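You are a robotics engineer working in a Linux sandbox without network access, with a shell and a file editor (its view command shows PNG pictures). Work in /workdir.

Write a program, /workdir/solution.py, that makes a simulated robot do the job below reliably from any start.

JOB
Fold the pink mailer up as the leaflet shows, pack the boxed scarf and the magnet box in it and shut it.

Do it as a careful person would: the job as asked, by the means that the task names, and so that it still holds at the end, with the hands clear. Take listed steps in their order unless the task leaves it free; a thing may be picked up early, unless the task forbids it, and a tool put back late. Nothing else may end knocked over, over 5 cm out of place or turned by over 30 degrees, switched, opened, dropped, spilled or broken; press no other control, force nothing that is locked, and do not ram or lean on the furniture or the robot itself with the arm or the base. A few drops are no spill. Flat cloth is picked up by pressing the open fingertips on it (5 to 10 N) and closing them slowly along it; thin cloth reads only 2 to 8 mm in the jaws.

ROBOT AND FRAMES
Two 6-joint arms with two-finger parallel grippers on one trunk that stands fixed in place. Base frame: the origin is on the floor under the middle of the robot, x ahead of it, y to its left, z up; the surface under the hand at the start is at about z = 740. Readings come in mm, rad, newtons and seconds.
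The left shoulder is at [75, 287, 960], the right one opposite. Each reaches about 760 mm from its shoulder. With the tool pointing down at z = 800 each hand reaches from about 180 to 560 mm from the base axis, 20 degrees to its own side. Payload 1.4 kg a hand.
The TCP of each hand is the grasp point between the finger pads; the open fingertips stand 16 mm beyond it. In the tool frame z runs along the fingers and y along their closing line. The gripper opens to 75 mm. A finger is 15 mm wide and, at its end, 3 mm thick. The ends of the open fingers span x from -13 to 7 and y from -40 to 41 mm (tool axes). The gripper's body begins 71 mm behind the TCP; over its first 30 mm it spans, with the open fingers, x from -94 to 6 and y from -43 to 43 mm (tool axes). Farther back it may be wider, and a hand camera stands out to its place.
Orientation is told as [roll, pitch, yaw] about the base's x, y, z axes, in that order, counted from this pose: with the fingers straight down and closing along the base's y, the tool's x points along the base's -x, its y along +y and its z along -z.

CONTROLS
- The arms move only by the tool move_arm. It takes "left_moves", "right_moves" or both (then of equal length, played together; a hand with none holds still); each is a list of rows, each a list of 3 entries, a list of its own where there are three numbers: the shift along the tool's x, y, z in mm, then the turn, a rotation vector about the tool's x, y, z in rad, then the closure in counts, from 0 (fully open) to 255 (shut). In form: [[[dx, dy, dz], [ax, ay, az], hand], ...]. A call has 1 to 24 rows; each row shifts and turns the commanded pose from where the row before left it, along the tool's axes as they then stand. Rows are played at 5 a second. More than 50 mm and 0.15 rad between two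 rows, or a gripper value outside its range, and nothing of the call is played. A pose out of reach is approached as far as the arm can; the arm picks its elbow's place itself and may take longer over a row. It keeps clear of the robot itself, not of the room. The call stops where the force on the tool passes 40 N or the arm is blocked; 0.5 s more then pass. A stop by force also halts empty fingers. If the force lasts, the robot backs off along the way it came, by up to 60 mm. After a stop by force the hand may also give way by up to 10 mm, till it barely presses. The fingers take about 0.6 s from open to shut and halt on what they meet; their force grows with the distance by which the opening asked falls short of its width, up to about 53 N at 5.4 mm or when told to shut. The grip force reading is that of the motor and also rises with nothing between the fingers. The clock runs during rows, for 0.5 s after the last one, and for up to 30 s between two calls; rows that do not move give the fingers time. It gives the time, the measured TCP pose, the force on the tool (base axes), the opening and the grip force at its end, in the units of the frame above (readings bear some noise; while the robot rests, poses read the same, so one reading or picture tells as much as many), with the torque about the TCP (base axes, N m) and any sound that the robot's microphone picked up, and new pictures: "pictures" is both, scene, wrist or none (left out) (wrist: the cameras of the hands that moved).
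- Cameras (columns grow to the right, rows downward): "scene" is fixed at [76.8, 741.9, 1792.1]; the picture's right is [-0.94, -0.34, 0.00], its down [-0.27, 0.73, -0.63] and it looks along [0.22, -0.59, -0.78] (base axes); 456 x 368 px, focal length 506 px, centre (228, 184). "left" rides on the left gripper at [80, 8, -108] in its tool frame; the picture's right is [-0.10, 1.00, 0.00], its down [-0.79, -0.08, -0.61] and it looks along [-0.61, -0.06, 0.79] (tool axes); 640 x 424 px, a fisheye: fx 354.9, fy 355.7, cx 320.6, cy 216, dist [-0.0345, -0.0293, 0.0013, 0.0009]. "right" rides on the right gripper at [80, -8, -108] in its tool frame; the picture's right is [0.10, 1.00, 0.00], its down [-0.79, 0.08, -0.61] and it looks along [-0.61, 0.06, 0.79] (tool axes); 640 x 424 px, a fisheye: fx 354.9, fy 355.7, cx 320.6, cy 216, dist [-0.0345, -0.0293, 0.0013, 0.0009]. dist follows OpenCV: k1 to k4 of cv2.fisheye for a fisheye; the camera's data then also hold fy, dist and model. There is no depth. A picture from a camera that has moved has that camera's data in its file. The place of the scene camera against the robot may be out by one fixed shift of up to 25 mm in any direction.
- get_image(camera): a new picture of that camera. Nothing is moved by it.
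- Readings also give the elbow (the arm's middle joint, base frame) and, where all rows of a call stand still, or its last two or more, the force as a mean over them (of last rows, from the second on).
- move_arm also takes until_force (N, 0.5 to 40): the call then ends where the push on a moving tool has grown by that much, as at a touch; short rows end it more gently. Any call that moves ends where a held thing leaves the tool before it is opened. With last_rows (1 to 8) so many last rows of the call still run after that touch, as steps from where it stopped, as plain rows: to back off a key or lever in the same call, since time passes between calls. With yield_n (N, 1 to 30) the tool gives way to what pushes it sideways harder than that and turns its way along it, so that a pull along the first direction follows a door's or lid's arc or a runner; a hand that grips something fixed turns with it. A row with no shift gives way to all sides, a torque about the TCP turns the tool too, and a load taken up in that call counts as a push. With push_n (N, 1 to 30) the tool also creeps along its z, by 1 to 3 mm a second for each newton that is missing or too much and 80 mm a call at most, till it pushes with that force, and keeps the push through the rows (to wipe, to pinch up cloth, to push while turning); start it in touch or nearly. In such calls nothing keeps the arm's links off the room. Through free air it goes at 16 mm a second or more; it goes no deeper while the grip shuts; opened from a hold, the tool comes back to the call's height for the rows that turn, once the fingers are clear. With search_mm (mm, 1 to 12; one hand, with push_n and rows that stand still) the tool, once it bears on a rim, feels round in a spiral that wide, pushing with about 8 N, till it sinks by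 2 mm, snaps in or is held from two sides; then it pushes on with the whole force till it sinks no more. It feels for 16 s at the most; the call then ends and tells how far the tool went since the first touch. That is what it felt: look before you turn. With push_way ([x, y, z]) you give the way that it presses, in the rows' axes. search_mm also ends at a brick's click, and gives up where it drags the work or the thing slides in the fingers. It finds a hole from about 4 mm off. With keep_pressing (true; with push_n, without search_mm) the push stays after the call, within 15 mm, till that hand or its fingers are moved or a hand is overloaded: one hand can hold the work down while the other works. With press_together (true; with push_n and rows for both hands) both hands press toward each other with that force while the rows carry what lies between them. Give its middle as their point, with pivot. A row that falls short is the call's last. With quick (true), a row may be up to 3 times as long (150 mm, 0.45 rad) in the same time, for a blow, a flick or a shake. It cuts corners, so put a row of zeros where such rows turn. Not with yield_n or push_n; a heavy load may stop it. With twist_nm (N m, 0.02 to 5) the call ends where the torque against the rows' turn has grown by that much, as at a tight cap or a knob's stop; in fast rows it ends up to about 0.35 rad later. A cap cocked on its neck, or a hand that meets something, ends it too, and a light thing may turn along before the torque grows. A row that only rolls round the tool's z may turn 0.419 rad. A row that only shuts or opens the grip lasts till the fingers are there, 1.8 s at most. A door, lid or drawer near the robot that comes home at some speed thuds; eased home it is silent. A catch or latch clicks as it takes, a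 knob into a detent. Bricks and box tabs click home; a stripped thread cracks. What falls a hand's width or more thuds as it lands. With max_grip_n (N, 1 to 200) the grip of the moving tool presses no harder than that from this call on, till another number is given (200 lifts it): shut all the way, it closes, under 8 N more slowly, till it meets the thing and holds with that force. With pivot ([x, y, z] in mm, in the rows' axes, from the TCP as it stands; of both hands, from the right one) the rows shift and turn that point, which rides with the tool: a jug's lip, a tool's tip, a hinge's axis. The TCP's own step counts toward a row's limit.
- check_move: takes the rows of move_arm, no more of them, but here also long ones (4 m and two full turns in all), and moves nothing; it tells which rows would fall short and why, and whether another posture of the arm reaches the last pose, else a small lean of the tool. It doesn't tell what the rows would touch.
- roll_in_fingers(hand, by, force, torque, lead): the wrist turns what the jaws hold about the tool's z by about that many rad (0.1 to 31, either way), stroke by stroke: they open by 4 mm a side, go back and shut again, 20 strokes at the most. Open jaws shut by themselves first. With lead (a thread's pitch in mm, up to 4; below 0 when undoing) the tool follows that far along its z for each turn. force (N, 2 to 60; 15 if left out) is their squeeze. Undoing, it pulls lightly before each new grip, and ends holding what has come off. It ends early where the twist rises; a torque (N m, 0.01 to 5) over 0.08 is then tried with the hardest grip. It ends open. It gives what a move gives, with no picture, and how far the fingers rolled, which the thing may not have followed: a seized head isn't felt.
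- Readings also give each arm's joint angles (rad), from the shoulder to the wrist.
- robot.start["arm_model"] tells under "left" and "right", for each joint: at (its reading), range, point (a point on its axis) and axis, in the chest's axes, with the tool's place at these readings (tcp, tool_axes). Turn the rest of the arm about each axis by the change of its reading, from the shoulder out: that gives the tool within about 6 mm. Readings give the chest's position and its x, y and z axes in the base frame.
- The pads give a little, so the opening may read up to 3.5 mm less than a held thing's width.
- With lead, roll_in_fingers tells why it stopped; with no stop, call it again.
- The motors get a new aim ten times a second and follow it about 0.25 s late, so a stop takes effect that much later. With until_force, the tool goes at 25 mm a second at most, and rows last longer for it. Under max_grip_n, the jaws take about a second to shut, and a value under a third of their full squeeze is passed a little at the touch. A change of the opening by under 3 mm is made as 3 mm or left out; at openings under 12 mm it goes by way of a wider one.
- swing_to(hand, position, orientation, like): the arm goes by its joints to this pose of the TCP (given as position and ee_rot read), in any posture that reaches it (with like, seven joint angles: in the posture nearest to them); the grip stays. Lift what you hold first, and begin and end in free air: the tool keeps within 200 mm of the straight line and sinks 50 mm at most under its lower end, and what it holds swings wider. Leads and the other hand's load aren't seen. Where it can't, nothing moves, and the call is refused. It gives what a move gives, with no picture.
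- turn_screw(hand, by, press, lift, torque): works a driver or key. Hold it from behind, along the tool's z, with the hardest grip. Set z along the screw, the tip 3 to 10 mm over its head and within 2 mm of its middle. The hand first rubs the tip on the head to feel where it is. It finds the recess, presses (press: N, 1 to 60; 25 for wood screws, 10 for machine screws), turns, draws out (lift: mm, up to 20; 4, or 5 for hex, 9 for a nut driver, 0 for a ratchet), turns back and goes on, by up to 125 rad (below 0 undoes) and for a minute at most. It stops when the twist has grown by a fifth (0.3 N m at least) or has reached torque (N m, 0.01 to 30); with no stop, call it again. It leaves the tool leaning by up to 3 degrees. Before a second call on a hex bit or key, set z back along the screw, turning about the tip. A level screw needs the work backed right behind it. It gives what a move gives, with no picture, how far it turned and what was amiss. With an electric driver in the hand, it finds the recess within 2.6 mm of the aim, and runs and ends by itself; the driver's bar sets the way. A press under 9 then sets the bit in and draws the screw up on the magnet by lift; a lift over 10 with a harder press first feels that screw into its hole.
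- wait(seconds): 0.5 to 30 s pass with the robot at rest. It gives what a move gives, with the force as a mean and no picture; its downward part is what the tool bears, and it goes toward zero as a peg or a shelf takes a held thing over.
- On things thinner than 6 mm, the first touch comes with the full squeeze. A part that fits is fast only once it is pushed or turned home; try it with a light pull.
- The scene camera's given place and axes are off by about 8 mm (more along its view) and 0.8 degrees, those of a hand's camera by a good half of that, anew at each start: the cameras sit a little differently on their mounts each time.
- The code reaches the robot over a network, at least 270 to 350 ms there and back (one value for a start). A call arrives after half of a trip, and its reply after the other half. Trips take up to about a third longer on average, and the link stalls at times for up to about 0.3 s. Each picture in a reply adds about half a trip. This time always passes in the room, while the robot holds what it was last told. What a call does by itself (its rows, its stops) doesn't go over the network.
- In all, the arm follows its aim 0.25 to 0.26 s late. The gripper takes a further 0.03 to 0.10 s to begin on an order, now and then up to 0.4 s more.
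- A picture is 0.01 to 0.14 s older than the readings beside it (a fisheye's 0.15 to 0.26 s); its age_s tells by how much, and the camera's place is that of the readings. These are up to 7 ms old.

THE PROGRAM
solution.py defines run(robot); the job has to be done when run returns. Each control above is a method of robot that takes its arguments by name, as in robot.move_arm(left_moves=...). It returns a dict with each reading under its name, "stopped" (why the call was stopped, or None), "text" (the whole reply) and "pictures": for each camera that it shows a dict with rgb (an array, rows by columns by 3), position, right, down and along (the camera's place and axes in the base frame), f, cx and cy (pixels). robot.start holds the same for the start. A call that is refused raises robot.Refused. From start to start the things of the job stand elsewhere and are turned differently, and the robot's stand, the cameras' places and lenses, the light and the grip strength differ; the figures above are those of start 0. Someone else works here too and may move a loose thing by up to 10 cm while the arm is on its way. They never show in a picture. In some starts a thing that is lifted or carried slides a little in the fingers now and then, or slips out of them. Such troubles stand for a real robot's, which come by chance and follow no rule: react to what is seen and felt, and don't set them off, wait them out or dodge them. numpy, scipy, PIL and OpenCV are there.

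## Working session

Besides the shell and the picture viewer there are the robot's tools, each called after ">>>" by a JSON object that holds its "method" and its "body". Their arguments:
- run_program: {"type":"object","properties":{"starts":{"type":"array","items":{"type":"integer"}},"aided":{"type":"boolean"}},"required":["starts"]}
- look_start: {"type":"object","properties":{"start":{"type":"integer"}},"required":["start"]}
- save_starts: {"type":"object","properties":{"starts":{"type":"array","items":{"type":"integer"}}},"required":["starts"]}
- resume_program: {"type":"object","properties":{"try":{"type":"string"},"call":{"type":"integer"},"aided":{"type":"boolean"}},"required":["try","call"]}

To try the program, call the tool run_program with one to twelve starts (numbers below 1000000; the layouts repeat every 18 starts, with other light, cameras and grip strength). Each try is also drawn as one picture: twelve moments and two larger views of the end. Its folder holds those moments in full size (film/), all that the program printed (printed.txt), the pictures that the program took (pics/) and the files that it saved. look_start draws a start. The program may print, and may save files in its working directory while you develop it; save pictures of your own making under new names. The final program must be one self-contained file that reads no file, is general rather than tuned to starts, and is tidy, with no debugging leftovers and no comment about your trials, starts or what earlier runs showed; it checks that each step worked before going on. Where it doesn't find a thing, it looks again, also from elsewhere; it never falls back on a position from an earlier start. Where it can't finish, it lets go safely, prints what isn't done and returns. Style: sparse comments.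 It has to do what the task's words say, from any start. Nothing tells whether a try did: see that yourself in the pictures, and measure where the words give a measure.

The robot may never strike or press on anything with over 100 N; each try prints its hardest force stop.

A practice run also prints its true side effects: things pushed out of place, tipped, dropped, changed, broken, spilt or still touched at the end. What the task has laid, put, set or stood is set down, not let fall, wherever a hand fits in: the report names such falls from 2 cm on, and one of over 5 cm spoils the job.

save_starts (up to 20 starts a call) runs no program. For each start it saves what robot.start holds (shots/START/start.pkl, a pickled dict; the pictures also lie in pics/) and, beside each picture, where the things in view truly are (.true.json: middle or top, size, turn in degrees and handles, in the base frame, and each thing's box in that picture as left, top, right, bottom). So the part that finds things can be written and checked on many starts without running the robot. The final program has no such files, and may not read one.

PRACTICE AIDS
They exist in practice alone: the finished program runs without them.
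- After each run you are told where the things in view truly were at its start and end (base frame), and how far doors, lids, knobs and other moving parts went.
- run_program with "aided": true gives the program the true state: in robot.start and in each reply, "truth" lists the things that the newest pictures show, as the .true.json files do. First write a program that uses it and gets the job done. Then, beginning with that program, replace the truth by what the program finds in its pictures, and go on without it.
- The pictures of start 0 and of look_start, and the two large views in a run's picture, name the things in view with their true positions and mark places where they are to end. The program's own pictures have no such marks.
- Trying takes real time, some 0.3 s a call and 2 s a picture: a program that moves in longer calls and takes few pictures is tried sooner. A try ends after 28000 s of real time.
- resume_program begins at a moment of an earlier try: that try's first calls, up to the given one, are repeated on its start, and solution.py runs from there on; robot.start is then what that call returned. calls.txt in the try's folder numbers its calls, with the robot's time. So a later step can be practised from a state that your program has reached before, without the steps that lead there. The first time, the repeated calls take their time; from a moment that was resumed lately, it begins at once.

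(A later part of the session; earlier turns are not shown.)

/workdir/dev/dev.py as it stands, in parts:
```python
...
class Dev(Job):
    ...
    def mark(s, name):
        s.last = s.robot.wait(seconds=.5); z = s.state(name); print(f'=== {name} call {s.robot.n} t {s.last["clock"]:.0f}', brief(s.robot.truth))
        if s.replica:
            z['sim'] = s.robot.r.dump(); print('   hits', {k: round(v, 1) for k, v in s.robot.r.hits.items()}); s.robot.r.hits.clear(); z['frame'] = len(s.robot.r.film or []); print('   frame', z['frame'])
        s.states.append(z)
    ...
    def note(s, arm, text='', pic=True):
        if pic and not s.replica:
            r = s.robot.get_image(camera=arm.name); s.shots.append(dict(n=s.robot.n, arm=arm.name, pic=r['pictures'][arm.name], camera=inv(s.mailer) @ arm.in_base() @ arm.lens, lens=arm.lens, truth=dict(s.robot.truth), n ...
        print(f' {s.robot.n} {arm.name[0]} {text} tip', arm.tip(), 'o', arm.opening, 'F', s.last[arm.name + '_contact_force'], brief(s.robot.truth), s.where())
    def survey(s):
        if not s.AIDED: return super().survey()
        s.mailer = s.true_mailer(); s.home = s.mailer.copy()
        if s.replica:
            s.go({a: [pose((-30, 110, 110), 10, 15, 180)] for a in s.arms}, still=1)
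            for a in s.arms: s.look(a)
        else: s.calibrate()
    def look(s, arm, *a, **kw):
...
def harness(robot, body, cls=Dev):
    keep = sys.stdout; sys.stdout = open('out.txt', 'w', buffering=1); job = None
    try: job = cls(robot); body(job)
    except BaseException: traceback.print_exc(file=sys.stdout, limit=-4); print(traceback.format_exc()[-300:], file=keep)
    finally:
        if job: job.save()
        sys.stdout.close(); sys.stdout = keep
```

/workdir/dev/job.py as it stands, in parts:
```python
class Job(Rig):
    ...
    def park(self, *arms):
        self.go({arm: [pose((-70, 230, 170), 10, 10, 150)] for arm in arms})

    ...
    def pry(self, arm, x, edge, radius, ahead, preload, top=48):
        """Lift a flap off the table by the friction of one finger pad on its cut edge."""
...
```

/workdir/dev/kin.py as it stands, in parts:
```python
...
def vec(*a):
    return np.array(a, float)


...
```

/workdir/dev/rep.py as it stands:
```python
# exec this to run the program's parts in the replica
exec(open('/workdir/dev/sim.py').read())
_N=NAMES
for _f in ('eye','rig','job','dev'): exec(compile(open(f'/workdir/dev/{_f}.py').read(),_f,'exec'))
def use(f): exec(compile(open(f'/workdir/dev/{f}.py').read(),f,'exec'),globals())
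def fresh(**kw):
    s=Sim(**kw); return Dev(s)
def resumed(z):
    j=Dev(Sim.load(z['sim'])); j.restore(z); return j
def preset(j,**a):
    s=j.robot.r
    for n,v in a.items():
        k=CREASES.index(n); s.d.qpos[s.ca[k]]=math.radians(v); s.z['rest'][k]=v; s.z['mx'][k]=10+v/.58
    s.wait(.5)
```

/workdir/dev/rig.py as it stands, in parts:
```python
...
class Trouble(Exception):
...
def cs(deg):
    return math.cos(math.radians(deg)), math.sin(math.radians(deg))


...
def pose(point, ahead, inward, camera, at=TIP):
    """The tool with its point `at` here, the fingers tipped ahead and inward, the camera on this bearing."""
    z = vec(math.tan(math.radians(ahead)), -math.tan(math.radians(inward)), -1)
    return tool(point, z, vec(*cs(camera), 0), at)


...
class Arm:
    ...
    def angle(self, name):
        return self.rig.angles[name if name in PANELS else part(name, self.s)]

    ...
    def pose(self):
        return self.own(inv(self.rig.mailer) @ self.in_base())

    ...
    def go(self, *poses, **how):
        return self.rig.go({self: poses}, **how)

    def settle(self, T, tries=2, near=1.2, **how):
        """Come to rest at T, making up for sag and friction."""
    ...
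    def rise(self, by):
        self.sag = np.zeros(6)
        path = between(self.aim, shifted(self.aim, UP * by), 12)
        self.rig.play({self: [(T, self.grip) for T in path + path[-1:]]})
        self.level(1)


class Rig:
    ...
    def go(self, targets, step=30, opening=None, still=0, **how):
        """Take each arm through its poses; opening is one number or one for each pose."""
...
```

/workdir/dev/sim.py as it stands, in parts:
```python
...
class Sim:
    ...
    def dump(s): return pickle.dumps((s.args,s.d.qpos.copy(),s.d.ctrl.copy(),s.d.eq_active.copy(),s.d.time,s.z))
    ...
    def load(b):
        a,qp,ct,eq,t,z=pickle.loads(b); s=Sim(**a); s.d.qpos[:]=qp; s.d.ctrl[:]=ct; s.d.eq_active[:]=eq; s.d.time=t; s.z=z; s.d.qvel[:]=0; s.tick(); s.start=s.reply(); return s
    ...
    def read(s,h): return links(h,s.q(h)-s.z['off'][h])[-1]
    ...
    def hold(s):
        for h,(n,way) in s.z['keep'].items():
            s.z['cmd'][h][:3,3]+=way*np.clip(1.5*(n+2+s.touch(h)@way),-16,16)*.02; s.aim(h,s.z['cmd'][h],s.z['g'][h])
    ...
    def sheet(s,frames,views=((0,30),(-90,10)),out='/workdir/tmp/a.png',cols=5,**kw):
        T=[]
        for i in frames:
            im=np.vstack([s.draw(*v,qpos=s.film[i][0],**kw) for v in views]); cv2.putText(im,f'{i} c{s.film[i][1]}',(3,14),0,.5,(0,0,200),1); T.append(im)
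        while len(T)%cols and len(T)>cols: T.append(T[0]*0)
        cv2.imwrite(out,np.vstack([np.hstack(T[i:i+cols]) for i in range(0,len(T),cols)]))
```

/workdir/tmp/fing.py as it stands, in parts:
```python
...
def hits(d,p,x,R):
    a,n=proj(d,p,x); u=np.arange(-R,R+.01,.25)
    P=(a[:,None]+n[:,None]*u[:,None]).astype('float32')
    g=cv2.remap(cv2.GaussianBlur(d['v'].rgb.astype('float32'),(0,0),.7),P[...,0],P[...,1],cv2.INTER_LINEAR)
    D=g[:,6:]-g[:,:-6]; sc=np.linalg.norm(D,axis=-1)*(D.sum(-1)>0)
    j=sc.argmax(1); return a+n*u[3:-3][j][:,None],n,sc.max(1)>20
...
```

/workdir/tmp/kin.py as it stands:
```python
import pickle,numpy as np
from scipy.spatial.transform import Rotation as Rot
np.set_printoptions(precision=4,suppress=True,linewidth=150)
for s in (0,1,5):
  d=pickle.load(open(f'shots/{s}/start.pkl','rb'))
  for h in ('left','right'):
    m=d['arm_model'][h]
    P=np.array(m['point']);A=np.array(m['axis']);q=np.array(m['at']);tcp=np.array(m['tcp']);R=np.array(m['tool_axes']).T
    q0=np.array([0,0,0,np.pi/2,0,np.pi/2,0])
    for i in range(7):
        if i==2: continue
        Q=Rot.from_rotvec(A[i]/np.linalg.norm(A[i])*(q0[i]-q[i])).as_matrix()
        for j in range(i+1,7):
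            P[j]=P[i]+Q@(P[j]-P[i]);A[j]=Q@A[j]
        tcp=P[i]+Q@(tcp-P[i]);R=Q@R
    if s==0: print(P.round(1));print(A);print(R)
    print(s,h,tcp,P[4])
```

```bash
cd /workdir && cat > dev/x2.py <<'EOF'

def wall_point(end, a, r, y, off=3.5):
    c, s = cs(a)
    return vec(end * (54 + r * c + off * s), y, max(r * s - off * c + 1.4, 4))
def ear_up(j, w, end):
    name = 'bear' if end > 0 else 'fear'
    for pre in (20, 26, 32):
        j.pry(w, end * 80, 134.5, 49, 18 if end > 0 else 10, pre)
        if w.angle(name) > 10: return
    raise Trouble('ear')
def wedge(j, w, end, top=38):
    ahead = 32 if end > 0 else 5
    T = lambda y, z: pose((end * 100, y, z), ahead, 48, 180)
    w.go(T(170, 45), opening=0); w.settle(T(150, 5), 1); j.look(w)
    w.settle(T(125, 4), 1); w.go(T(100, 4), T(85, 4), T(70, 4.5), step=8, still=1); j.note(w, 'wedged')
    w.go(*[pose(wall_point(end, a, 46, 66), ahead, 48, 180) for a in range(10, top + 1, 4)], still=1); j.note(w, 'lifted')
def back_arc(a, r=122):
    y = np.interp(a, [4, 25], [100, 72])
    return pose(wall_point(1, a, r, y), np.interp(a, [10, 80, 170], [25, -8, 0]), np.interp(a, [100, 165], [48, 30]), 180)
def front_arc(a, r=46):
    return pose(wall_point(-1, a, r, 66), np.interp(a, [30, 90, 170], [5, 15, 5]), np.interp(a, [60, 150], [48, 25]), np.interp(a, [30, 90], [180, 135]))
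def s_survey(j): j.survey()
def s_bear(j):
    w, h = j.left, j.right; j.park(w)
    j.hold(h, 35, 50, 5, 20, 90, force=22)
    ear_up(j, w, 1)
def s_bwedge(j):
    w, h = j.left, j.right
    wedge(j, w, 1)
    w.go(pose(wall_point(1, 20, 46, 100), 32, 48, 180), pose((105, 165, 20), 32, 48, 180)); j.look(w)
def s_b90(j):
    w, h = j.left, j.right
    w.go(pose((170, 160, 10), 25, 48, 180), *[back_arc(a) for a in range(6, 86, 5)], step=15, still=1); j.note(w, '85')
    w.go(*[back_arc(a) for a in range(75, 29, -10)], still=1); j.look(w)
    h.rise(50); j.hold(h, 0, 170, 5, 18, 180, force=20); j.look(w)
def s_bover(j):
    w, h = j.left, j.right
    for top in (145, 172):
        w.go(*[back_arc(a) for a in list(range(40, top, 6)) + [top]], still=3); j.note(w, 'top %d' % top)
        w.go(*[back_arc(a) for a in range(top - 10, 59, -10)], still=1); j.look(w)
    w.go(pose((110, 210, 110), 0, 40, 180), pose((-40, 210, 110), 10, 20, 180)); j.look(w); h.rise(90); j.look(h)
def s_fear(j):
    w, h = j.left, j.right
    j.hold(h, -25, 55, 5, 20, 90, force=22)
    ear_up(j, w, -1)
def s_fwedge(j):
    w, h = j.left, j.right
    wedge(j, w, -1)
    w.go(*[front_arc(a) for a in range(42, 86, 6)], still=1); j.note(w, '85')
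    w.go(*[front_arc(a) for a in range(75, 24, -10)], still=1); j.look(w)
    h.rise(90); j.hold(h, 0, 170, 5, 18, 180, force=20); j.look(w)
def s_fover(j):
    w, h = j.left, j.right
    for top in (140, 172):
        w.go(*[front_arc(a) for a in list(range(30, top, 8)) + [top]], still=3); j.note(w, 'top %d' % top)
        w.go(*[front_arc(a) for a in range(top - 10, 54, -10)], still=1); j.look(w)
    w.go(pose((-90, 130, 110), 10, 20, 180)); j.look(w)
STEPS = [s_survey, s_bear, s_bwedge, s_b90, s_bover, s_fear, s_fwedge, s_fover]
def body(j, until=None):
    names = [f.__name__ for f in STEPS]
    for f in STEPS[names.index(j.done) + 1 if j.done else 0:]:
        f(j); j.mark(f.__name__)
        if f.__name__ == until: break
def run(robot): harness(robot, body)
EOF
cat > dev/try.py <<'EOF'
# python dev/try.py script from until [tag] [Sim kwargs]: run steps in the replica, from a saved state
import sys
exec(open('/workdir/dev/rep.py').read()); use(sys.argv[1])
frm,until=sys.argv[2:4]; tag=sys.argv[4] if len(sys.argv)>4 else 'a'; kw=eval('dict(%s)'%(sys.argv[5] if len(sys.argv)>5 else ''))
j=fresh(**{'mp':.9,**kw}) if frm=='-' else resumed(pickle.load(open(f'/workdir/tmp/st_{tag}_{frm}.pkl','rb')))
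try: body(j,until)
except Trouble as e: print('TROUBLE',e); traceback.print_exc(limit=-4,file=sys.stdout); print({k:round(v,1) for k,v in j.robot.r.hits.items()})
for z in j.states: pickle.dump(z,open(f'/workdir/tmp/st_{tag}_{z["done"]}.pkl','wb'))
pickle.dump((j.robot.r.dump(),j.robot.r.film),open(f'/workdir/tmp/film_{tag}.pkl','wb')); print('frames',len(j.robot.r.film))
EOF
cat > dev/film.py <<'EOF'
# python dev/film.py tag frames views [span] [at]
import sys
exec(open('/workdir/dev/sim.py').read())
b,film=pickle.load(open(f'/workdir/tmp/film_{sys.argv[1]}.pkl','rb')); s=Sim.load(b); s.film=film
fr=[min(i,len(film)-1) for i in eval(sys.argv[2])]
s.sheet(fr,eval(sys.argv[3]),span=float(sys.argv[4]) if len(sys.argv)>4 else 420,at=eval(sys.argv[5]) if len(sys.argv)>5 else (0,0,70),size=280,cols=5)
EOF
sed -i "s/{k: round(v, 1) for k, v in s.robot.r.hits.items()}/' '.join(f'{k}={v:.1f}' for k, v in s.robot.r.hits.items())/" dev/dev.py
time python dev/try.py x2 - s_fover | cut -c1-250
```

```text
 2 l look  tip [-41.3 106.2  95.2] moved [-10.9  -4.7 -16.7]  M [431.  20.] -0 tilt 0
 3 r look  tip [-19.2 103.  136.8] moved [13.  -9.3 26.5]  M [431.  20.] -0 tilt 0
=== s_survey call 4 t 4 
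   hits 
   frame 8
 7 r look  tip [35.4 51.9 23.6] moved [-0.   0.3  1.2]  M [431.  20.] -0 tilt 0
 12 l look  tip [ 88.5 105.9  22.9] moved [ 0.3  0.7 -0. ]  M [431.  20.] 0 tilt 0
 17 l pried tip [90.3 82.2 42. ] o 75.2 F [-4.1, 8.2, 1.8] bearL50 M [432.  21.] -0 tilt 0
 19 l look  tip [ 86.9 113.3  47. ] moved [-0.8 -0.5  0.5] bearL23 M [432.  21.] -0 tilt 0
=== s_bear call 20 t 28 bearL23
   hits r_finger_0:floor=25.1 l_finger_0:table=7.2 l_finger_0:bearL=7.4
   frame 90
 24 l look  tip [ 98.8 149.5   5.9] moved [-1.4 -0.5  0.3] bearL23 M [432.  21.] -0 tilt 0
 26 l wedged tip [104.2  87.6   1.4] o 0 F [-7.7, 22.1, 10.0] bearL58 M [434.  21.] -1 tilt 0
 27 l lifted tip [104.5  85.4  12.9] o 0 F [10.2, 8.1, -5.4] back16 bearL64 M [435.  20.] -1 tilt 0
 29 l look  tip [101.5 168.7  19.6] moved [-5.8  3.2  1.4] back2 bearL31 M [435.  20.] -1 tilt 0
=== s_bwedge call 30 t 40 back2 bearL31
   hits r_finger_0:floor=27.2 l_finger_0:bearL=9.1 l_finger_1:bearL=10.1 l_finger_2:bearL=10.2 l_finger_0:table=16.6
   frame 129
TROUBLE the left arm does not reach [165.  83.  62.]
Traceback (most recent call last):
  File "x2", line 33, in s_b90
  File "rig", line 110, in go
  File "rig", line 154, in go
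  File "rig", line 96, in route
Trouble: the left arm does not reach [165.  83.  62.]
{}
frames 129
real	0m11.952s
user	0m11.938s
sys	0m0.045s
```

```bash
cd /workdir && ls && ls dev runs && wc -l dev/*.py && cat mk.sh && cat dev/model.py
```

```text
dev
mk.sh
pics
runs
shots
solution.py
start0
tmp
dev:
base1.py
cam.py
dev.py
exp.py
eye.py
film.py
hdr.py
ids.py
job.py
kin.py
model.py
off.py
old
rep.py
rig.py
sheet.py
sim.py
track0.py
try.py
x1.py
x2.py

runs:
002_start0
003_start2
004_start2
005_start5
006_start5
007_start5
008_start5
009_start0
009_start1
009_start9
010_start1
010_start15
010_start17
010_start3
011_start1
011_start15
011_start3
012_start1
012_start15
012_start3
013_start1
013_start3
   63 dev/base1.py
   33 dev/cam.py
   98 dev/dev.py
   47 dev/exp.py
  193 dev/eye.py
    6 dev/film.py
   13 dev/hdr.py
    4 dev/ids.py
   43 dev/job.py
   92 dev/kin.py
   55 dev/model.py
    8 dev/off.py
   14 dev/rep.py
  204 dev/rig.py
   13 dev/sheet.py
  197 dev/sim.py
   85 dev/track0.py
    9 dev/try.py
   25 dev/x1.py
   64 dev/x2.py
 1266 total
cd /workdir/dev; cat kin.py cam.py model.py eye.py rig.py job.py dev.py $1.py > ../solution.py


# The mailer's die line in its own frame: origin under the middle of the floor panel, x toward the lid.
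CARD = 2.7
TABLE = 740.0
WALL_X, WALL_Y, WALL_H, TOP_W, INNER_H = 54.0, 88.0, 61.3, 7.0, 58.4
EAR_Y, WING_Y, LID_L, TUCK_L = 85.3, 77.5, 104.4, 54.3


def die_line():
    """name: (parent, point on the crease, crease axis, outline); a third number 1 starts a cut edge."""
    notch = [(-114.3 + 10.5 * math.sin(a), -10.5 * math.cos(a), 1) for a in np.linspace(0, math.pi, 7)]
    corner = [(259, 71.6, 1), (266.5, 67.3, 1), (272, 61, 1), (274, 55, 1)]
    panels = {
        'floor': (None, (0, 0), (1, 0), [(-54, -88, 0), (54, -88, 0), (54, 88, 0), (-54, 88, 0)]),
        'front': ('floor', (-54, 0), (0, 1),
                  [(-54, -85.3, 0), (-54, 85.3, 0), (-114.3, 85.3, 1)] + notch[::-1] + [(-114.3, -85.3, 0)]),
        'back': ('floor', (54, 0), (0, -1), [(54, -85.3, 0), (115.3, -85.3, 0), (115.3, 85.3, 0), (54, 85.3, 0)]),
        'lid': ('back', (115.3, 0), (0, -1), [(115.3, -77.5, 0), (219.7, -77.5, 0), (219.7, 77.5, 0), (115.3, 77.5, 0)]),
        'tuck': ('lid', (219.7, 0), (0, -1),
                 [(219.7, -72.3, 1)] + [(x, -y, c) for x, y, c in corner] + corner[::-1] + [(219.7, 72.3, 0)])}
    half = {
        'fear': ('front', 85.3, [(-57, 85.3, 1), (-57, 130.5, 1), (-61, 134.5, 1), (-96.5, 134.5, 1), (-110.8, 110, 1),
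                                 (-112.5, 85.3, 0)]),
        'bear': ('back', 85.3, [(57, 85.3, 1), (57, 130.5, 1), (61, 134.5, 1), (97.2, 134.5, 1), (111.3, 110, 1),
                                (112.8, 85.3, 0)]),
        'outer': ('floor', 88, [(-55.3, 88, 1), (-55.3, 149.3, 0), (55.3, 149.3, 1), (55.3, 88, 0)]),
        'top': ('outer', 149.3, [(-51.4, 149.3, 1), (-51.1, 156.3, 0), (51.1, 156.3, 1), (51.4, 149.3, 0)]),
        'inner': ('top', 156.3, [(-51.1, 156.3, 1), (-48.3, 214.7, 1), (-39, 214.7, 0), (-17, 214.7, 1), (17, 214.7, 0),
                                 (39, 214.7, 1), (48.3, 214.7, 1), (51.1, 156.3, 0)]),
        'wing': ('lid', 77.5, [(117.3, 77.5, 0), (119.7, 88.3, 1), (125.2, 98.6, 1), (136, 110.5, 1), (149.4, 121, 1),
                               (161.8, 128.7, 1), (194.5, 128.7, 1), (212.6, 77.5, 0)])}
    for s in (1, -1):
        for name, (parent, y, outline) in half.items():
            panels[part(name, s)] = (part(parent, s) if parent in half else parent, (0, s * y), (s, 0),
                                     [(a, s * b, c) for a, b, c in outline])
    return panels


def part(name, s):
    return name + ('L' if s > 0 else 'R')


PANELS = die_line()
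CREASES = [n for n in PANELS if n != 'floor']


def fold(angles):
    """Each panel's move from the flat blank to these crease angles (degrees)."""
    out = {'floor': np.eye(4)}
    for name in CREASES:
        parent, at, axis, _ = PANELS[name]
        R, p = rm(vec(*axis, 0) * math.radians(angles.get(name, 0))), vec(*at, CARD / 2)
        out[name] = out[parent] @ frame(R, p - R @ p)
    return out
```

```bash
cd /workdir && cat dev/rig.py
```

```text
TIP = vec(3, 0, 14.5)
UP = vec(0, 0, 1)
MIRROR = np.diag([1.0, -1.0, 1.0, 1.0])


class Trouble(Exception):
    pass


def cs(deg):
    return math.cos(math.radians(deg)), math.sin(math.radians(deg))


def tool(point, z, x, at=TIP):
    z = unit(z)
    x = unit(x - z * (z @ x))
    R = np.c_[x, np.cross(z, x), z]
    return frame(R, np.asarray(point, float) - R @ at)


def pose(point, ahead, inward, camera, at=TIP):
    """The tool with its point `at` here, the fingers tipped ahead and inward, the camera on this bearing."""
    z = vec(math.tan(math.radians(ahead)), -math.tan(math.radians(inward)), -1)
    return tool(point, z, vec(*cs(camera), 0), at)


def shifted(T, by):
    return frame(T[:3, :3], T[:3, 3] + by)


def between(A, B, step, turn=0.12):
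    w, d = rv(A[:3, :3].T @ B[:3, :3]), B[:3, 3] - A[:3, 3]
    n = max(1, math.ceil(np.linalg.norm(d) / step), math.ceil(np.linalg.norm(w) / turn))
    return [frame(A[:3, :3] @ rm(w * k / n), A[:3, 3] + d * k / n) for k in range(1, n + 1)]


def closure(opening):
    return int(round(255 * (1 - min(max(opening, 0), 75) / 75)))


class Arm:
    """Poses are in the mailer's frame, mirrored for the right arm so that +y is the arm's own side."""

    def __init__(self, rig, name):
        self.rig, self.name, self.s = rig, name, SIDE[name]
        self.offset = np.zeros(6)
        self.sag = np.zeros(6)
        self.lens = None
        self.seen = False
        self.aim = self.read()
        self.grip = closure(self.opening)

    @property
    def opening(self):
        return self.rig.last[self.name + '_opening']

    @property
    def other(self):
        return self.rig.right if self.s > 0 else self.rig.left

    def angle(self, name):
        return self.rig.angles[name if name in PANELS else part(name, self.s)]

    def own(self, T):
        return T if self.s > 0 else MIRROR @ T @ MIRROR

    def read(self):
        last = self.rig.last
        return frame(Rot.from_euler('xyz', last[self.name + '_ee_rot']).as_matrix() @ R0, last[self.name + '_position'])

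    def q(self):
        return joints(self.name, self.read())[0]

    def in_base(self):
        return links(self.name, self.q() + self.offset)[-1]

    def pose(self):
        return self.own(inv(self.rig.mailer) @ self.in_base())

    def tip(self, at=TIP):
        return apply(self.pose(), at)

    def solve(self, T):
        return joints(self.name, self.rig.mailer @ self.own(T))[0] - self.offset

    def slack(self, T):
        U = self.rig.mailer @ self.own(T)
        return min(joints(self.name, U)[1], joints(self.name, links(self.name, self.solve(T))[-1])[1])

    def route(self, poses, step):
        out, A = [], self.aim
        for T in poses:
            if self.slack(T) < -0.03:
                raise Trouble(f'the {self.name} arm does not reach {T[:3, 3].round()}')
            q = np.clip(self.solve(T) + self.sag, LIMITS[:, 0] + .01, LIMITS[:, 1] - .01)
            B = links(self.name, q)[-1]
            leg = between(A, B, step)
            if min(joints(self.name, U)[1] for U in leg) < 0:
                q0, leg = joints(self.name, A)[0], [A]
                for t in np.linspace(0, 1, 2 + int(abs(q - q0).max() / .08))[1:]:
                    leg += between(leg[-1], links(self.name, q0 + t * (q - q0))[-1], step)
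                leg = leg[1:]
            out.append(leg)
            A = B
        return out

    def go(self, *poses, **how):
        return self.rig.go({self: poses}, **how)

    def settle(self, T, tries=2, near=1.2, **how):
        """Come to rest at T, making up for sag and friction."""
        self.go(T, still=2, **how)
        for _ in range(tries):
            if np.linalg.norm(self.tip() - apply(T, TIP)) < near:
                break
            self.sag = np.clip(self.sag + 0.9 * (self.solve(T) - self.q()), -.06, .06)
            self.go(T, still=2)

    def set_grip(self, opening, rows=2, **how):
        self.grip = closure(opening)
        return self.rig.play({self: [(self.aim, self.grip)] * rows}, **how)

    def press(self, force, by=(0, 0, 0), rows=6, **how):
        """Push on what lies below with this force while sliding by so much."""
        way = self.in_base()[:3, :3].T @ -UP
        by = self.rig.mailer[:3, :3] @ (vec(1, self.s, 1) * by)
        path = [(shifted(self.aim, by * (k + 1) / rows), self.grip) for k in range(rows)]
        return self.rig.play({self: path}, push_n=force, push_way=way.tolist(), **how)

    def level(self, by):
        """Pressing lets the robot's own aim creep down; take its height from the readings again."""
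        self.aim = shifted(self.aim, UP * (self.read()[2, 3] + by - self.aim[2, 3]))

    def rise(self, by):
        self.sag = np.zeros(6)
        path = between(self.aim, shifted(self.aim, UP * by), 12)
        self.rig.play({self: [(T, self.grip) for T in path + path[-1:]]})
        self.level(1)


class Rig:
    def __init__(self, robot):
        self.robot, self.last = robot, robot.start
        self.mailer = np.eye(4)
        self.angles = dict.fromkeys(CREASES, 0.0)
        self.left, self.right = Arm(self, 'left'), Arm(self, 'right')
        self.arms = (self.left, self.right)
        self.heard = ''

    def go(self, targets, step=30, opening=None, still=0, **how):
        """Take each arm through its poses; opening is one number or one for each pose."""
        legs = {arm: arm.route(poses, step) for arm, poses in targets.items()}
        paths = {}
        for arm, route in legs.items():
            grips = [arm.grip] * len(route) if opening is None else \
                [closure(o) for o in np.broadcast_to(opening, len(route))]
            paths[arm], before = [], arm.grip
            for leg, grip in zip(route, grips):
                paths[arm] += [(T, round(before + (grip - before) * (k + 1) / len(leg))) for k, T in enumerate(leg)]
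                before = grip
        n = max(map(len, paths.values())) + still
        return self.play({arm: p + p[-1:] * (n - len(p)) for arm, p in paths.items()}, **how)

    def play(self, paths, **how):
        """Send the rows; False if the robot cut them short."""
        n = len(next(iter(paths.values())))
        for first in range(0, n, 24):
            rows = {}
            for arm, path in paths.items():
                rows[arm.name + '_moves'] = moves = []
                for T, grip in path[first:first + 24]:
                    d = inv(arm.aim) @ T
                    moves.append([d[:3, 3].tolist(), rv(d[:3, :3]).tolist(), int(grip)])
                    arm.aim, arm.grip = T, grip
            self.last = self.robot.move_arm(**rows, pictures='none', **how)
            text = self.last['text']
            self.heard += ' '.join(line for line in text.split('\n') if 'sound' in line)
            short = bool(self.last['stopped']) or 'out of reach' in text or 'would meet' in text
            for arm in paths:
                if short:
                    arm.aim = arm.read()
                elif 'push_n' in how:
                    arm.level(-how['push_n'] / 3)
            if short:
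                return False
        return True

    def fuse(self, arm, hand, drift):
        """Share what a picture told of the hand's place between the mailer's place and the arm's offsets."""
        M, q = self.mailer, arm.q()
        loose = np.radians(vec(.3, .5, .5, .9, .9, .9) if arm.seen else vec(2, 2, 2, 3, 3, 3))

        def place(x):
            return M @ frame(rz(x[2]), [x[0], x[1], 0])

        def misfit(x):
            offset = joints(arm.name, place(x) @ hand)[0] - q
            return np.r_[(offset - arm.offset) / loose, offset / .08, x / (drift * vec(1, 1, .35))]

        self.mailer = place(least_squares(misfit, np.zeros(3), diff_step=None).x)
        arm.offset = joints(arm.name, self.mailer @ hand)[0] - q
        arm.seen = True
```

```bash
cd /workdir && cat dev/job.py dev/dev.py dev/x2.py
```

```text
class Job(Rig):
    def calibrate(self):
        over = pose((-30, 110, 110), 10, 15, 180)
        shots = {arm: [] for arm in self.arms}
        for opening in (75, 0):
            self.go({arm: [over] for arm in self.arms}, opening=opening, still=4)
            for arm in self.arms:
                shots[arm].append((View(self.robot.get_image(camera=arm.name)['pictures'][arm.name]), arm.opening))
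        for arm in self.arms:
            arm.lens = find_lens(arm.s, shots[arm])
            self.look(arm)

    def park(self, *arms):
        self.go({arm: [pose((-70, 230, 170), 10, 10, 150)] for arm in arms})

    def hold(self, arm, x, y, ahead, inward, camera, force=20, opening=0):
        def at(z):
            return pose((x, y, z), ahead, inward, camera)
        arm.go(at(100), at(20), opening=opening, still=2)
        self.look(arm)
        arm.settle(at(9), tries=1, near=2)
        arm.press(force, rows=8, keep_pressing=True)

    def pry(self, arm, x, edge, radius, ahead, preload, top=48):
        """Lift a flap off the table by the friction of one finger pad on its cut edge."""
        def at(gap, z):
            return pose((x, edge + gap, z), ahead, 7, 188, vec(7, 37.5, 14.5))
        arm.go(at(10, 60), at(7, 13), opening=75, still=2)
        self.look(arm)
        arm.settle(at(4, 4), tries=1)
        arm.press(3, rows=4)
        arm.press(3, by=(0, -preload, 0), rows=5)
        start, inward = shifted(arm.aim, UP), self.mailer[:3, 1] * -arm.s
        arc = [shifted(start, inward * radius * (1 - cs(a)[0]) + UP * (radius * cs(a)[1] + 2))
               for a in np.arange(1, top / 210 * radius + 1) * 210 / radius]
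        self.play({arm: [(T, arm.grip) for T in arc + arc[-1:]]})
        self.note(arm, 'pried')
        arm.sag = np.zeros(6)
        arm.go(at(14, radius * cs(top)[1] + 5), still=1)
        arm.level(0)
        self.look(arm)


# ---- development only: truth, logs, resume, replica
import pickle, sys, glob, traceback, os
np.set_printoptions(precision=1, suppress=True, linewidth=170)
TN = {'front wall': 'front', 'back wall': 'back', 'lid': 'lid', 'tuck flap': 'tuck'}
for _a, _b in (('left', 'L'), ('right', 'R')):
    TN.update({_a + ' ' + k: v + _b for k, v in (('front ear', 'fear'), ('back ear', 'bear'), ('outer wall', 'outer'), ('wall top', 'top'), ('inner wall', 'inner'), ('lid wing', 'wing'))})
IDS = {(385, 270): 0, (508, 365): 1, (441, 331): 2, (455, 356): 3, (388, 288): 4, (502, 302): 5, (438, 378): 6, (431, 229): 7, (367, 272): 8, (460, 415): 9, (496, 217): 10, (449, 257): 11, (518, 343): 12, (505, 341): 13, (527, 293): 14, (498, 335): 15, (524, 275): 16, (457, 341): 17}
def start_id(robot):
    for t in robot.start.get('truth', []):
        if t['name'] == 'boxed scarf': return IDS.get((int(t['centre'][0]), int(t['centre'][1])))
def brief(a): return ' '.join(f'{k}{v:.0f}' for k, v in a.items() if abs(v) > 1.5)
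def overlay(view, camera, angles, k=2):
    im = cv2.resize(view.rgb[..., ::-1], None, fx=k, fy=k, interpolation=cv2.INTER_CUBIC); S = Sight(view)
    i, local, _, _, pink = S.outline(camera, angles); at = S.place(camera, angles, i, local)[2]
    for p, c in zip((at + .5) * k - .5, pink): cv2.circle(im, (int(p[0] * 16), int(p[1] * 16)), 20, (255, 0, 0) if c else (0, 120, 255), -1, cv2.LINE_AA, 4)
    return im
class Tap:
    def __init__(s, robot): s.r = robot; s.start = robot.start; s.n = 0; s.Refused = robot.Refused; s.truth = {}; s.things = {}; s.eat(robot.start)
    def eat(s, r):
        if 'sim' in r: s.truth = dict(r['sim']['ang']); s.sim = r['sim']
        for t in r.get('truth', []):
            if 'now' in t: s.truth[TN[t['name'][12:]]] = t['now']
            else: s.things[t['name']] = t
    def __getattr__(s, name):
        f = getattr(s.r, name)
        if not callable(f): return f
        def call(**kw):
            r = f(**kw); s.n += 1; s.eat(r)
            for l in r['text'].split('\n'):
                if l and not l.startswith(('clock', 'left_', 'right_', 'chest', 'left joints', 'right joints', 'stops so far')) and name != 'get_image': print('   !', s.n, l[:200])
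            return r
        return call
class Dev(Job):
    AIDED = True
    def __init__(s, robot):
        s.replica = 'sim' in robot.start
        super().__init__(Tap(robot)); s.shots = []; s.states = []; s.id = start_id(robot); s.done = None; s.rng = np.random.default_rng(1)
        if not s.replica and robot.start['clock'] > 0:
            for f in sorted(glob.glob('/workdir/runs/*/states.pkl'))[::-1]:
                hit = [z for z in pickle.load(open(f, 'rb')) if abs(z['clock'] - robot.start['clock']) < .11 and np.allclose(z['pos'], robot.start['left_position'] + robot.start['right_position'], atol=.6)]
                if hit: s.restore(hit[-1]); print('resumed', f, s.done); break
            else: raise SystemExit('no state')
    def state(s, name):
        return dict(done=name, n=s.robot.n, id=s.id, truth=dict(s.robot.truth), things=s.robot.things, clock=s.last['clock'], pos=s.last['left_position'] + s.last['right_position'],
                    rig=pickle.dumps({k: v for k, v in s.__dict__.items() if k in s.KEEP}), arms=pickle.dumps([{k: v for k, v in a.__dict__.items() if k != 'rig'} for a in s.arms]))
    KEEP = ('mailer', 'angles', 'heard', 'home', 'items')
    def restore(s, z):
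        s.__dict__.update(pickle.loads(z['rig'])); s.done, s.robot.n, s.id = z['done'], z['n'], z['id']; s.robot.truth = {**z['truth'], **s.robot.truth}; s.robot.things = {**z['things'], **s.robot.things}
        for a, d in zip(s.arms, pickle.loads(z['arms'])): a.__dict__.update(d)
    def mark(s, name):
        s.last = s.robot.wait(seconds=.5); z = s.state(name); print(f'=== {name} call {s.robot.n} t {s.last["clock"]:.0f}', brief(s.robot.truth))
        if s.replica:
            z['sim'] = s.robot.r.dump(); print('   hits', ' '.join(f'{k}={v:.1f}' for k, v in s.robot.r.hits.items())); s.robot.r.hits.clear(); z['frame'] = len(s.robot.r.film or []); print('   frame', z['frame'])
        s.states.append(z)
    def save(s):
        if not s.replica: pickle.dump(s.states, open('states.pkl', 'wb')); pickle.dump(s.shots, open('shots.pkl', 'wb'))
    def true_mailer(s):
        if s.replica: M = s.robot.sim['M']; return frame(rz(math.degrees(math.atan2(M[1, 0], M[0, 0]))), [*M[:2, 3], 740])
        t = s.robot.things['pink mailer']; return frame(rz(t['yaw'] + 90), [*t['centre'][:2], 740])
    def where(s):
        if s.replica: M = s.robot.sim['M']; return f'M {M[:2,3].round()} {math.degrees(math.atan2(M[1,0],M[0,0])):.0f} tilt {math.degrees(math.acos(min(1,M[2,2]))):.0f}'
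        t = s.robot.things.get('pink mailer'); return f"M {t['centre'][:2]} {t['yaw']+90:.0f} tilt {t['tilt']}" if t else ''
    def note(s, arm, text='', pic=True):
        if pic and not s.replica:
            r = s.robot.get_image(camera=arm.name); s.shots.append(dict(n=s.robot.n, arm=arm.name, pic=r['pictures'][arm.name], camera=inv(s.mailer) @ arm.in_base() @ arm.lens, lens=arm.lens, truth=dict(s.robot.truth), note=text, things=dict(s.robot.things)))
        print(f' {s.robot.n} {arm.name[0]} {text} tip', arm.tip(), 'o', arm.opening, 'F', s.last[arm.name + '_contact_force'], brief(s.robot.truth), s.where())
    def survey(s):
        if not s.AIDED: return super().survey()
        s.mailer = s.true_mailer(); s.home = s.mailer.copy()
        if s.replica:
            s.go({a: [pose((-30, 110, 110), 10, 15, 180)] for a in s.arms}, still=1)
            for a in s.arms: s.look(a)
        else: s.calibrate()
    def look(s, arm, *a, **kw):
        before = arm.tip()
        if s.replica:
            s.last = s.robot.wait(seconds=.5); sim = s.robot.sim; s.angles.update(sim['ang'])
            U = inv(s.true_mailer()) @ sim['hand'][arm.name] @ frame(rm(s.rng.normal(size=3) * .003), s.rng.normal(size=3) * .5); s.fuse(arm, U, kw.get('drift', 3)); r = None
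        else:
            pic = s.robot.get_image(camera=arm.name)['pictures'][arm.name]; z = dict(n=s.robot.n, arm=arm.name, pic=pic, camera=inv(s.mailer) @ arm.in_base() @ arm.lens, lens=arm.lens, truth=dict(s.robot.truth), prior=dict(s.angles), args=(a, kw), things=dict(s.robot.things))
            s.shots.append(z)
            if s.AIDED:
                s.angles.update(s.robot.truth); A = vec(*s.angles.values()); loose = 5 if arm.seen else 15
                r = Sight(View(pic)).fit(z['camera'], A, loose, np.full(16, .5), (30, 20, 12, 8, 5, 3, 3) if arm.seen else (50, 40, 30, 20, 12, 8, 5, 3, 3))
                if r['hits'].sum() > 25: s.fuse(arm, r['camera'] @ inv(arm.lens), kw.get('drift', 3))
            else: r = s.see(arm, View(pic), *a, **kw)
            z['fit'] = r
        print(f' {s.robot.n} {arm.name[0]} look', f"{r['hits'].sum():.0f}/{r['shown'].sum():.0f}" if r else '', 'tip', arm.tip(), 'moved', arm.tip() - before, brief(s.robot.truth), s.where())
        return r
def harness(robot, body, cls=Dev):
    keep = sys.stdout; sys.stdout = open('out.txt', 'w', buffering=1); job = None
    try: job = cls(robot); body(job)
    except BaseException: traceback.print_exc(file=sys.stdout, limit=-4); print(traceback.format_exc()[-300:], file=keep)
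    finally:
        if job: job.save()
        sys.stdout.close(); sys.stdout = keep

def wall_point(end, a, r, y, off=3.5):
    c, s = cs(a)
    return vec(end * (54 + r * c + off * s), y, max(r * s - off * c + 1.4, 4))
def ear_up(j, w, end):
    name = 'bear' if end > 0 else 'fear'
    for pre in (20, 26, 32):
        j.pry(w, end * 80, 134.5, 49, 18 if end > 0 else 10, pre)
        if w.angle(name) > 10: return
    raise Trouble('ear')
def wedge(j, w, end, top=38):
    ahead = 32 if end > 0 else 5
    T = lambda y, z: pose((end * 100, y, z), ahead, 48, 180)
    w.go(T(170, 45), opening=0); w.settle(T(150, 5), 1); j.look(w)
    w.settle(T(125, 4), 1); w.go(T(100, 4), T(85, 4), T(70, 4.5), step=8, still=1); j.note(w, 'wedged')
    w.go(*[pose(wall_point(end, a, 46, 66), ahead, 48, 180) for a in range(10, top + 1, 4)], still=1); j.note(w, 'lifted')
def back_arc(a, r=122):
    y = np.interp(a, [4, 25], [100, 72])
    return pose(wall_point(1, a, r, y), np.interp(a, [10, 80, 170], [25, -8, 0]), np.interp(a, [100, 165], [48, 30]), 180)
def front_arc(a, r=46):
    return pose(wall_point(-1, a, r, 66), np.interp(a, [30, 90, 170], [5, 15, 5]), np.interp(a, [60, 150], [48, 25]), np.interp(a, [30, 90], [180, 135]))
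def s_survey(j): j.survey()
def s_bear(j):
    w, h = j.left, j.right; j.park(w)
    j.hold(h, 35, 50, 5, 20, 90, force=22)
    ear_up(j, w, 1)
def s_bwedge(j):
    w, h = j.left, j.right
    wedge(j, w, 1)
    w.go(pose(wall_point(1, 20, 46, 100), 32, 48, 180), pose((105, 165, 20), 32, 48, 180)); j.look(w)
def s_b90(j):
    w, h = j.left, j.right
    w.go(pose((170, 160, 10), 25, 48, 180), *[back_arc(a) for a in range(6, 86, 5)], step=15, still=1); j.note(w, '85')
    w.go(*[back_arc(a) for a in range(75, 29, -10)], still=1); j.look(w)
    h.rise(50); j.hold(h, 0, 170, 5, 18, 180, force=20); j.look(w)
def s_bover(j):
    w, h = j.left, j.right
    for top in (145, 172):
        w.go(*[back_arc(a) for a in list(range(40, top, 6)) + [top]], still=3); j.note(w, 'top %d' % top)
        w.go(*[back_arc(a) for a in range(top - 10, 59, -10)], still=1); j.look(w)
    w.go(pose((110, 210, 110), 0, 40, 180), pose((-40, 210, 110), 10, 20, 180)); j.look(w); h.rise(90); j.look(h)
def s_fear(j):
    w, h = j.left, j.right
    j.hold(h, -25, 55, 5, 20, 90, force=22)
    ear_up(j, w, -1)
def s_fwedge(j):
    w, h = j.left, j.right
    wedge(j, w, -1)
    w.go(*[front_arc(a) for a in range(42, 86, 6)], still=1); j.note(w, '85')
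    w.go(*[front_arc(a) for a in range(75, 24, -10)], still=1); j.look(w)
    h.rise(90); j.hold(h, 0, 170, 5, 18, 180, force=20); j.look(w)
def s_fover(j):
    w, h = j.left, j.right
    for top in (140, 172):
        w.go(*[front_arc(a) for a in list(range(30, top, 8)) + [top]], still=3); j.note(w, 'top %d' % top)
        w.go(*[front_arc(a) for a in range(top - 10, 54, -10)], still=1); j.look(w)
    w.go(pose((-90, 130, 110), 10, 20, 180)); j.look(w)
STEPS = [s_survey, s_bear, s_bwedge, s_b90, s_bover, s_fear, s_fwedge, s_fover]
def body(j, until=None):
    names = [f.__name__ for f in STEPS]
    for f in STEPS[names.index(j.done) + 1 if j.done else 0:]:
        f(j); j.mark(f.__name__)
        if f.__name__ == until: break
def run(robot): harness(robot, body)
```

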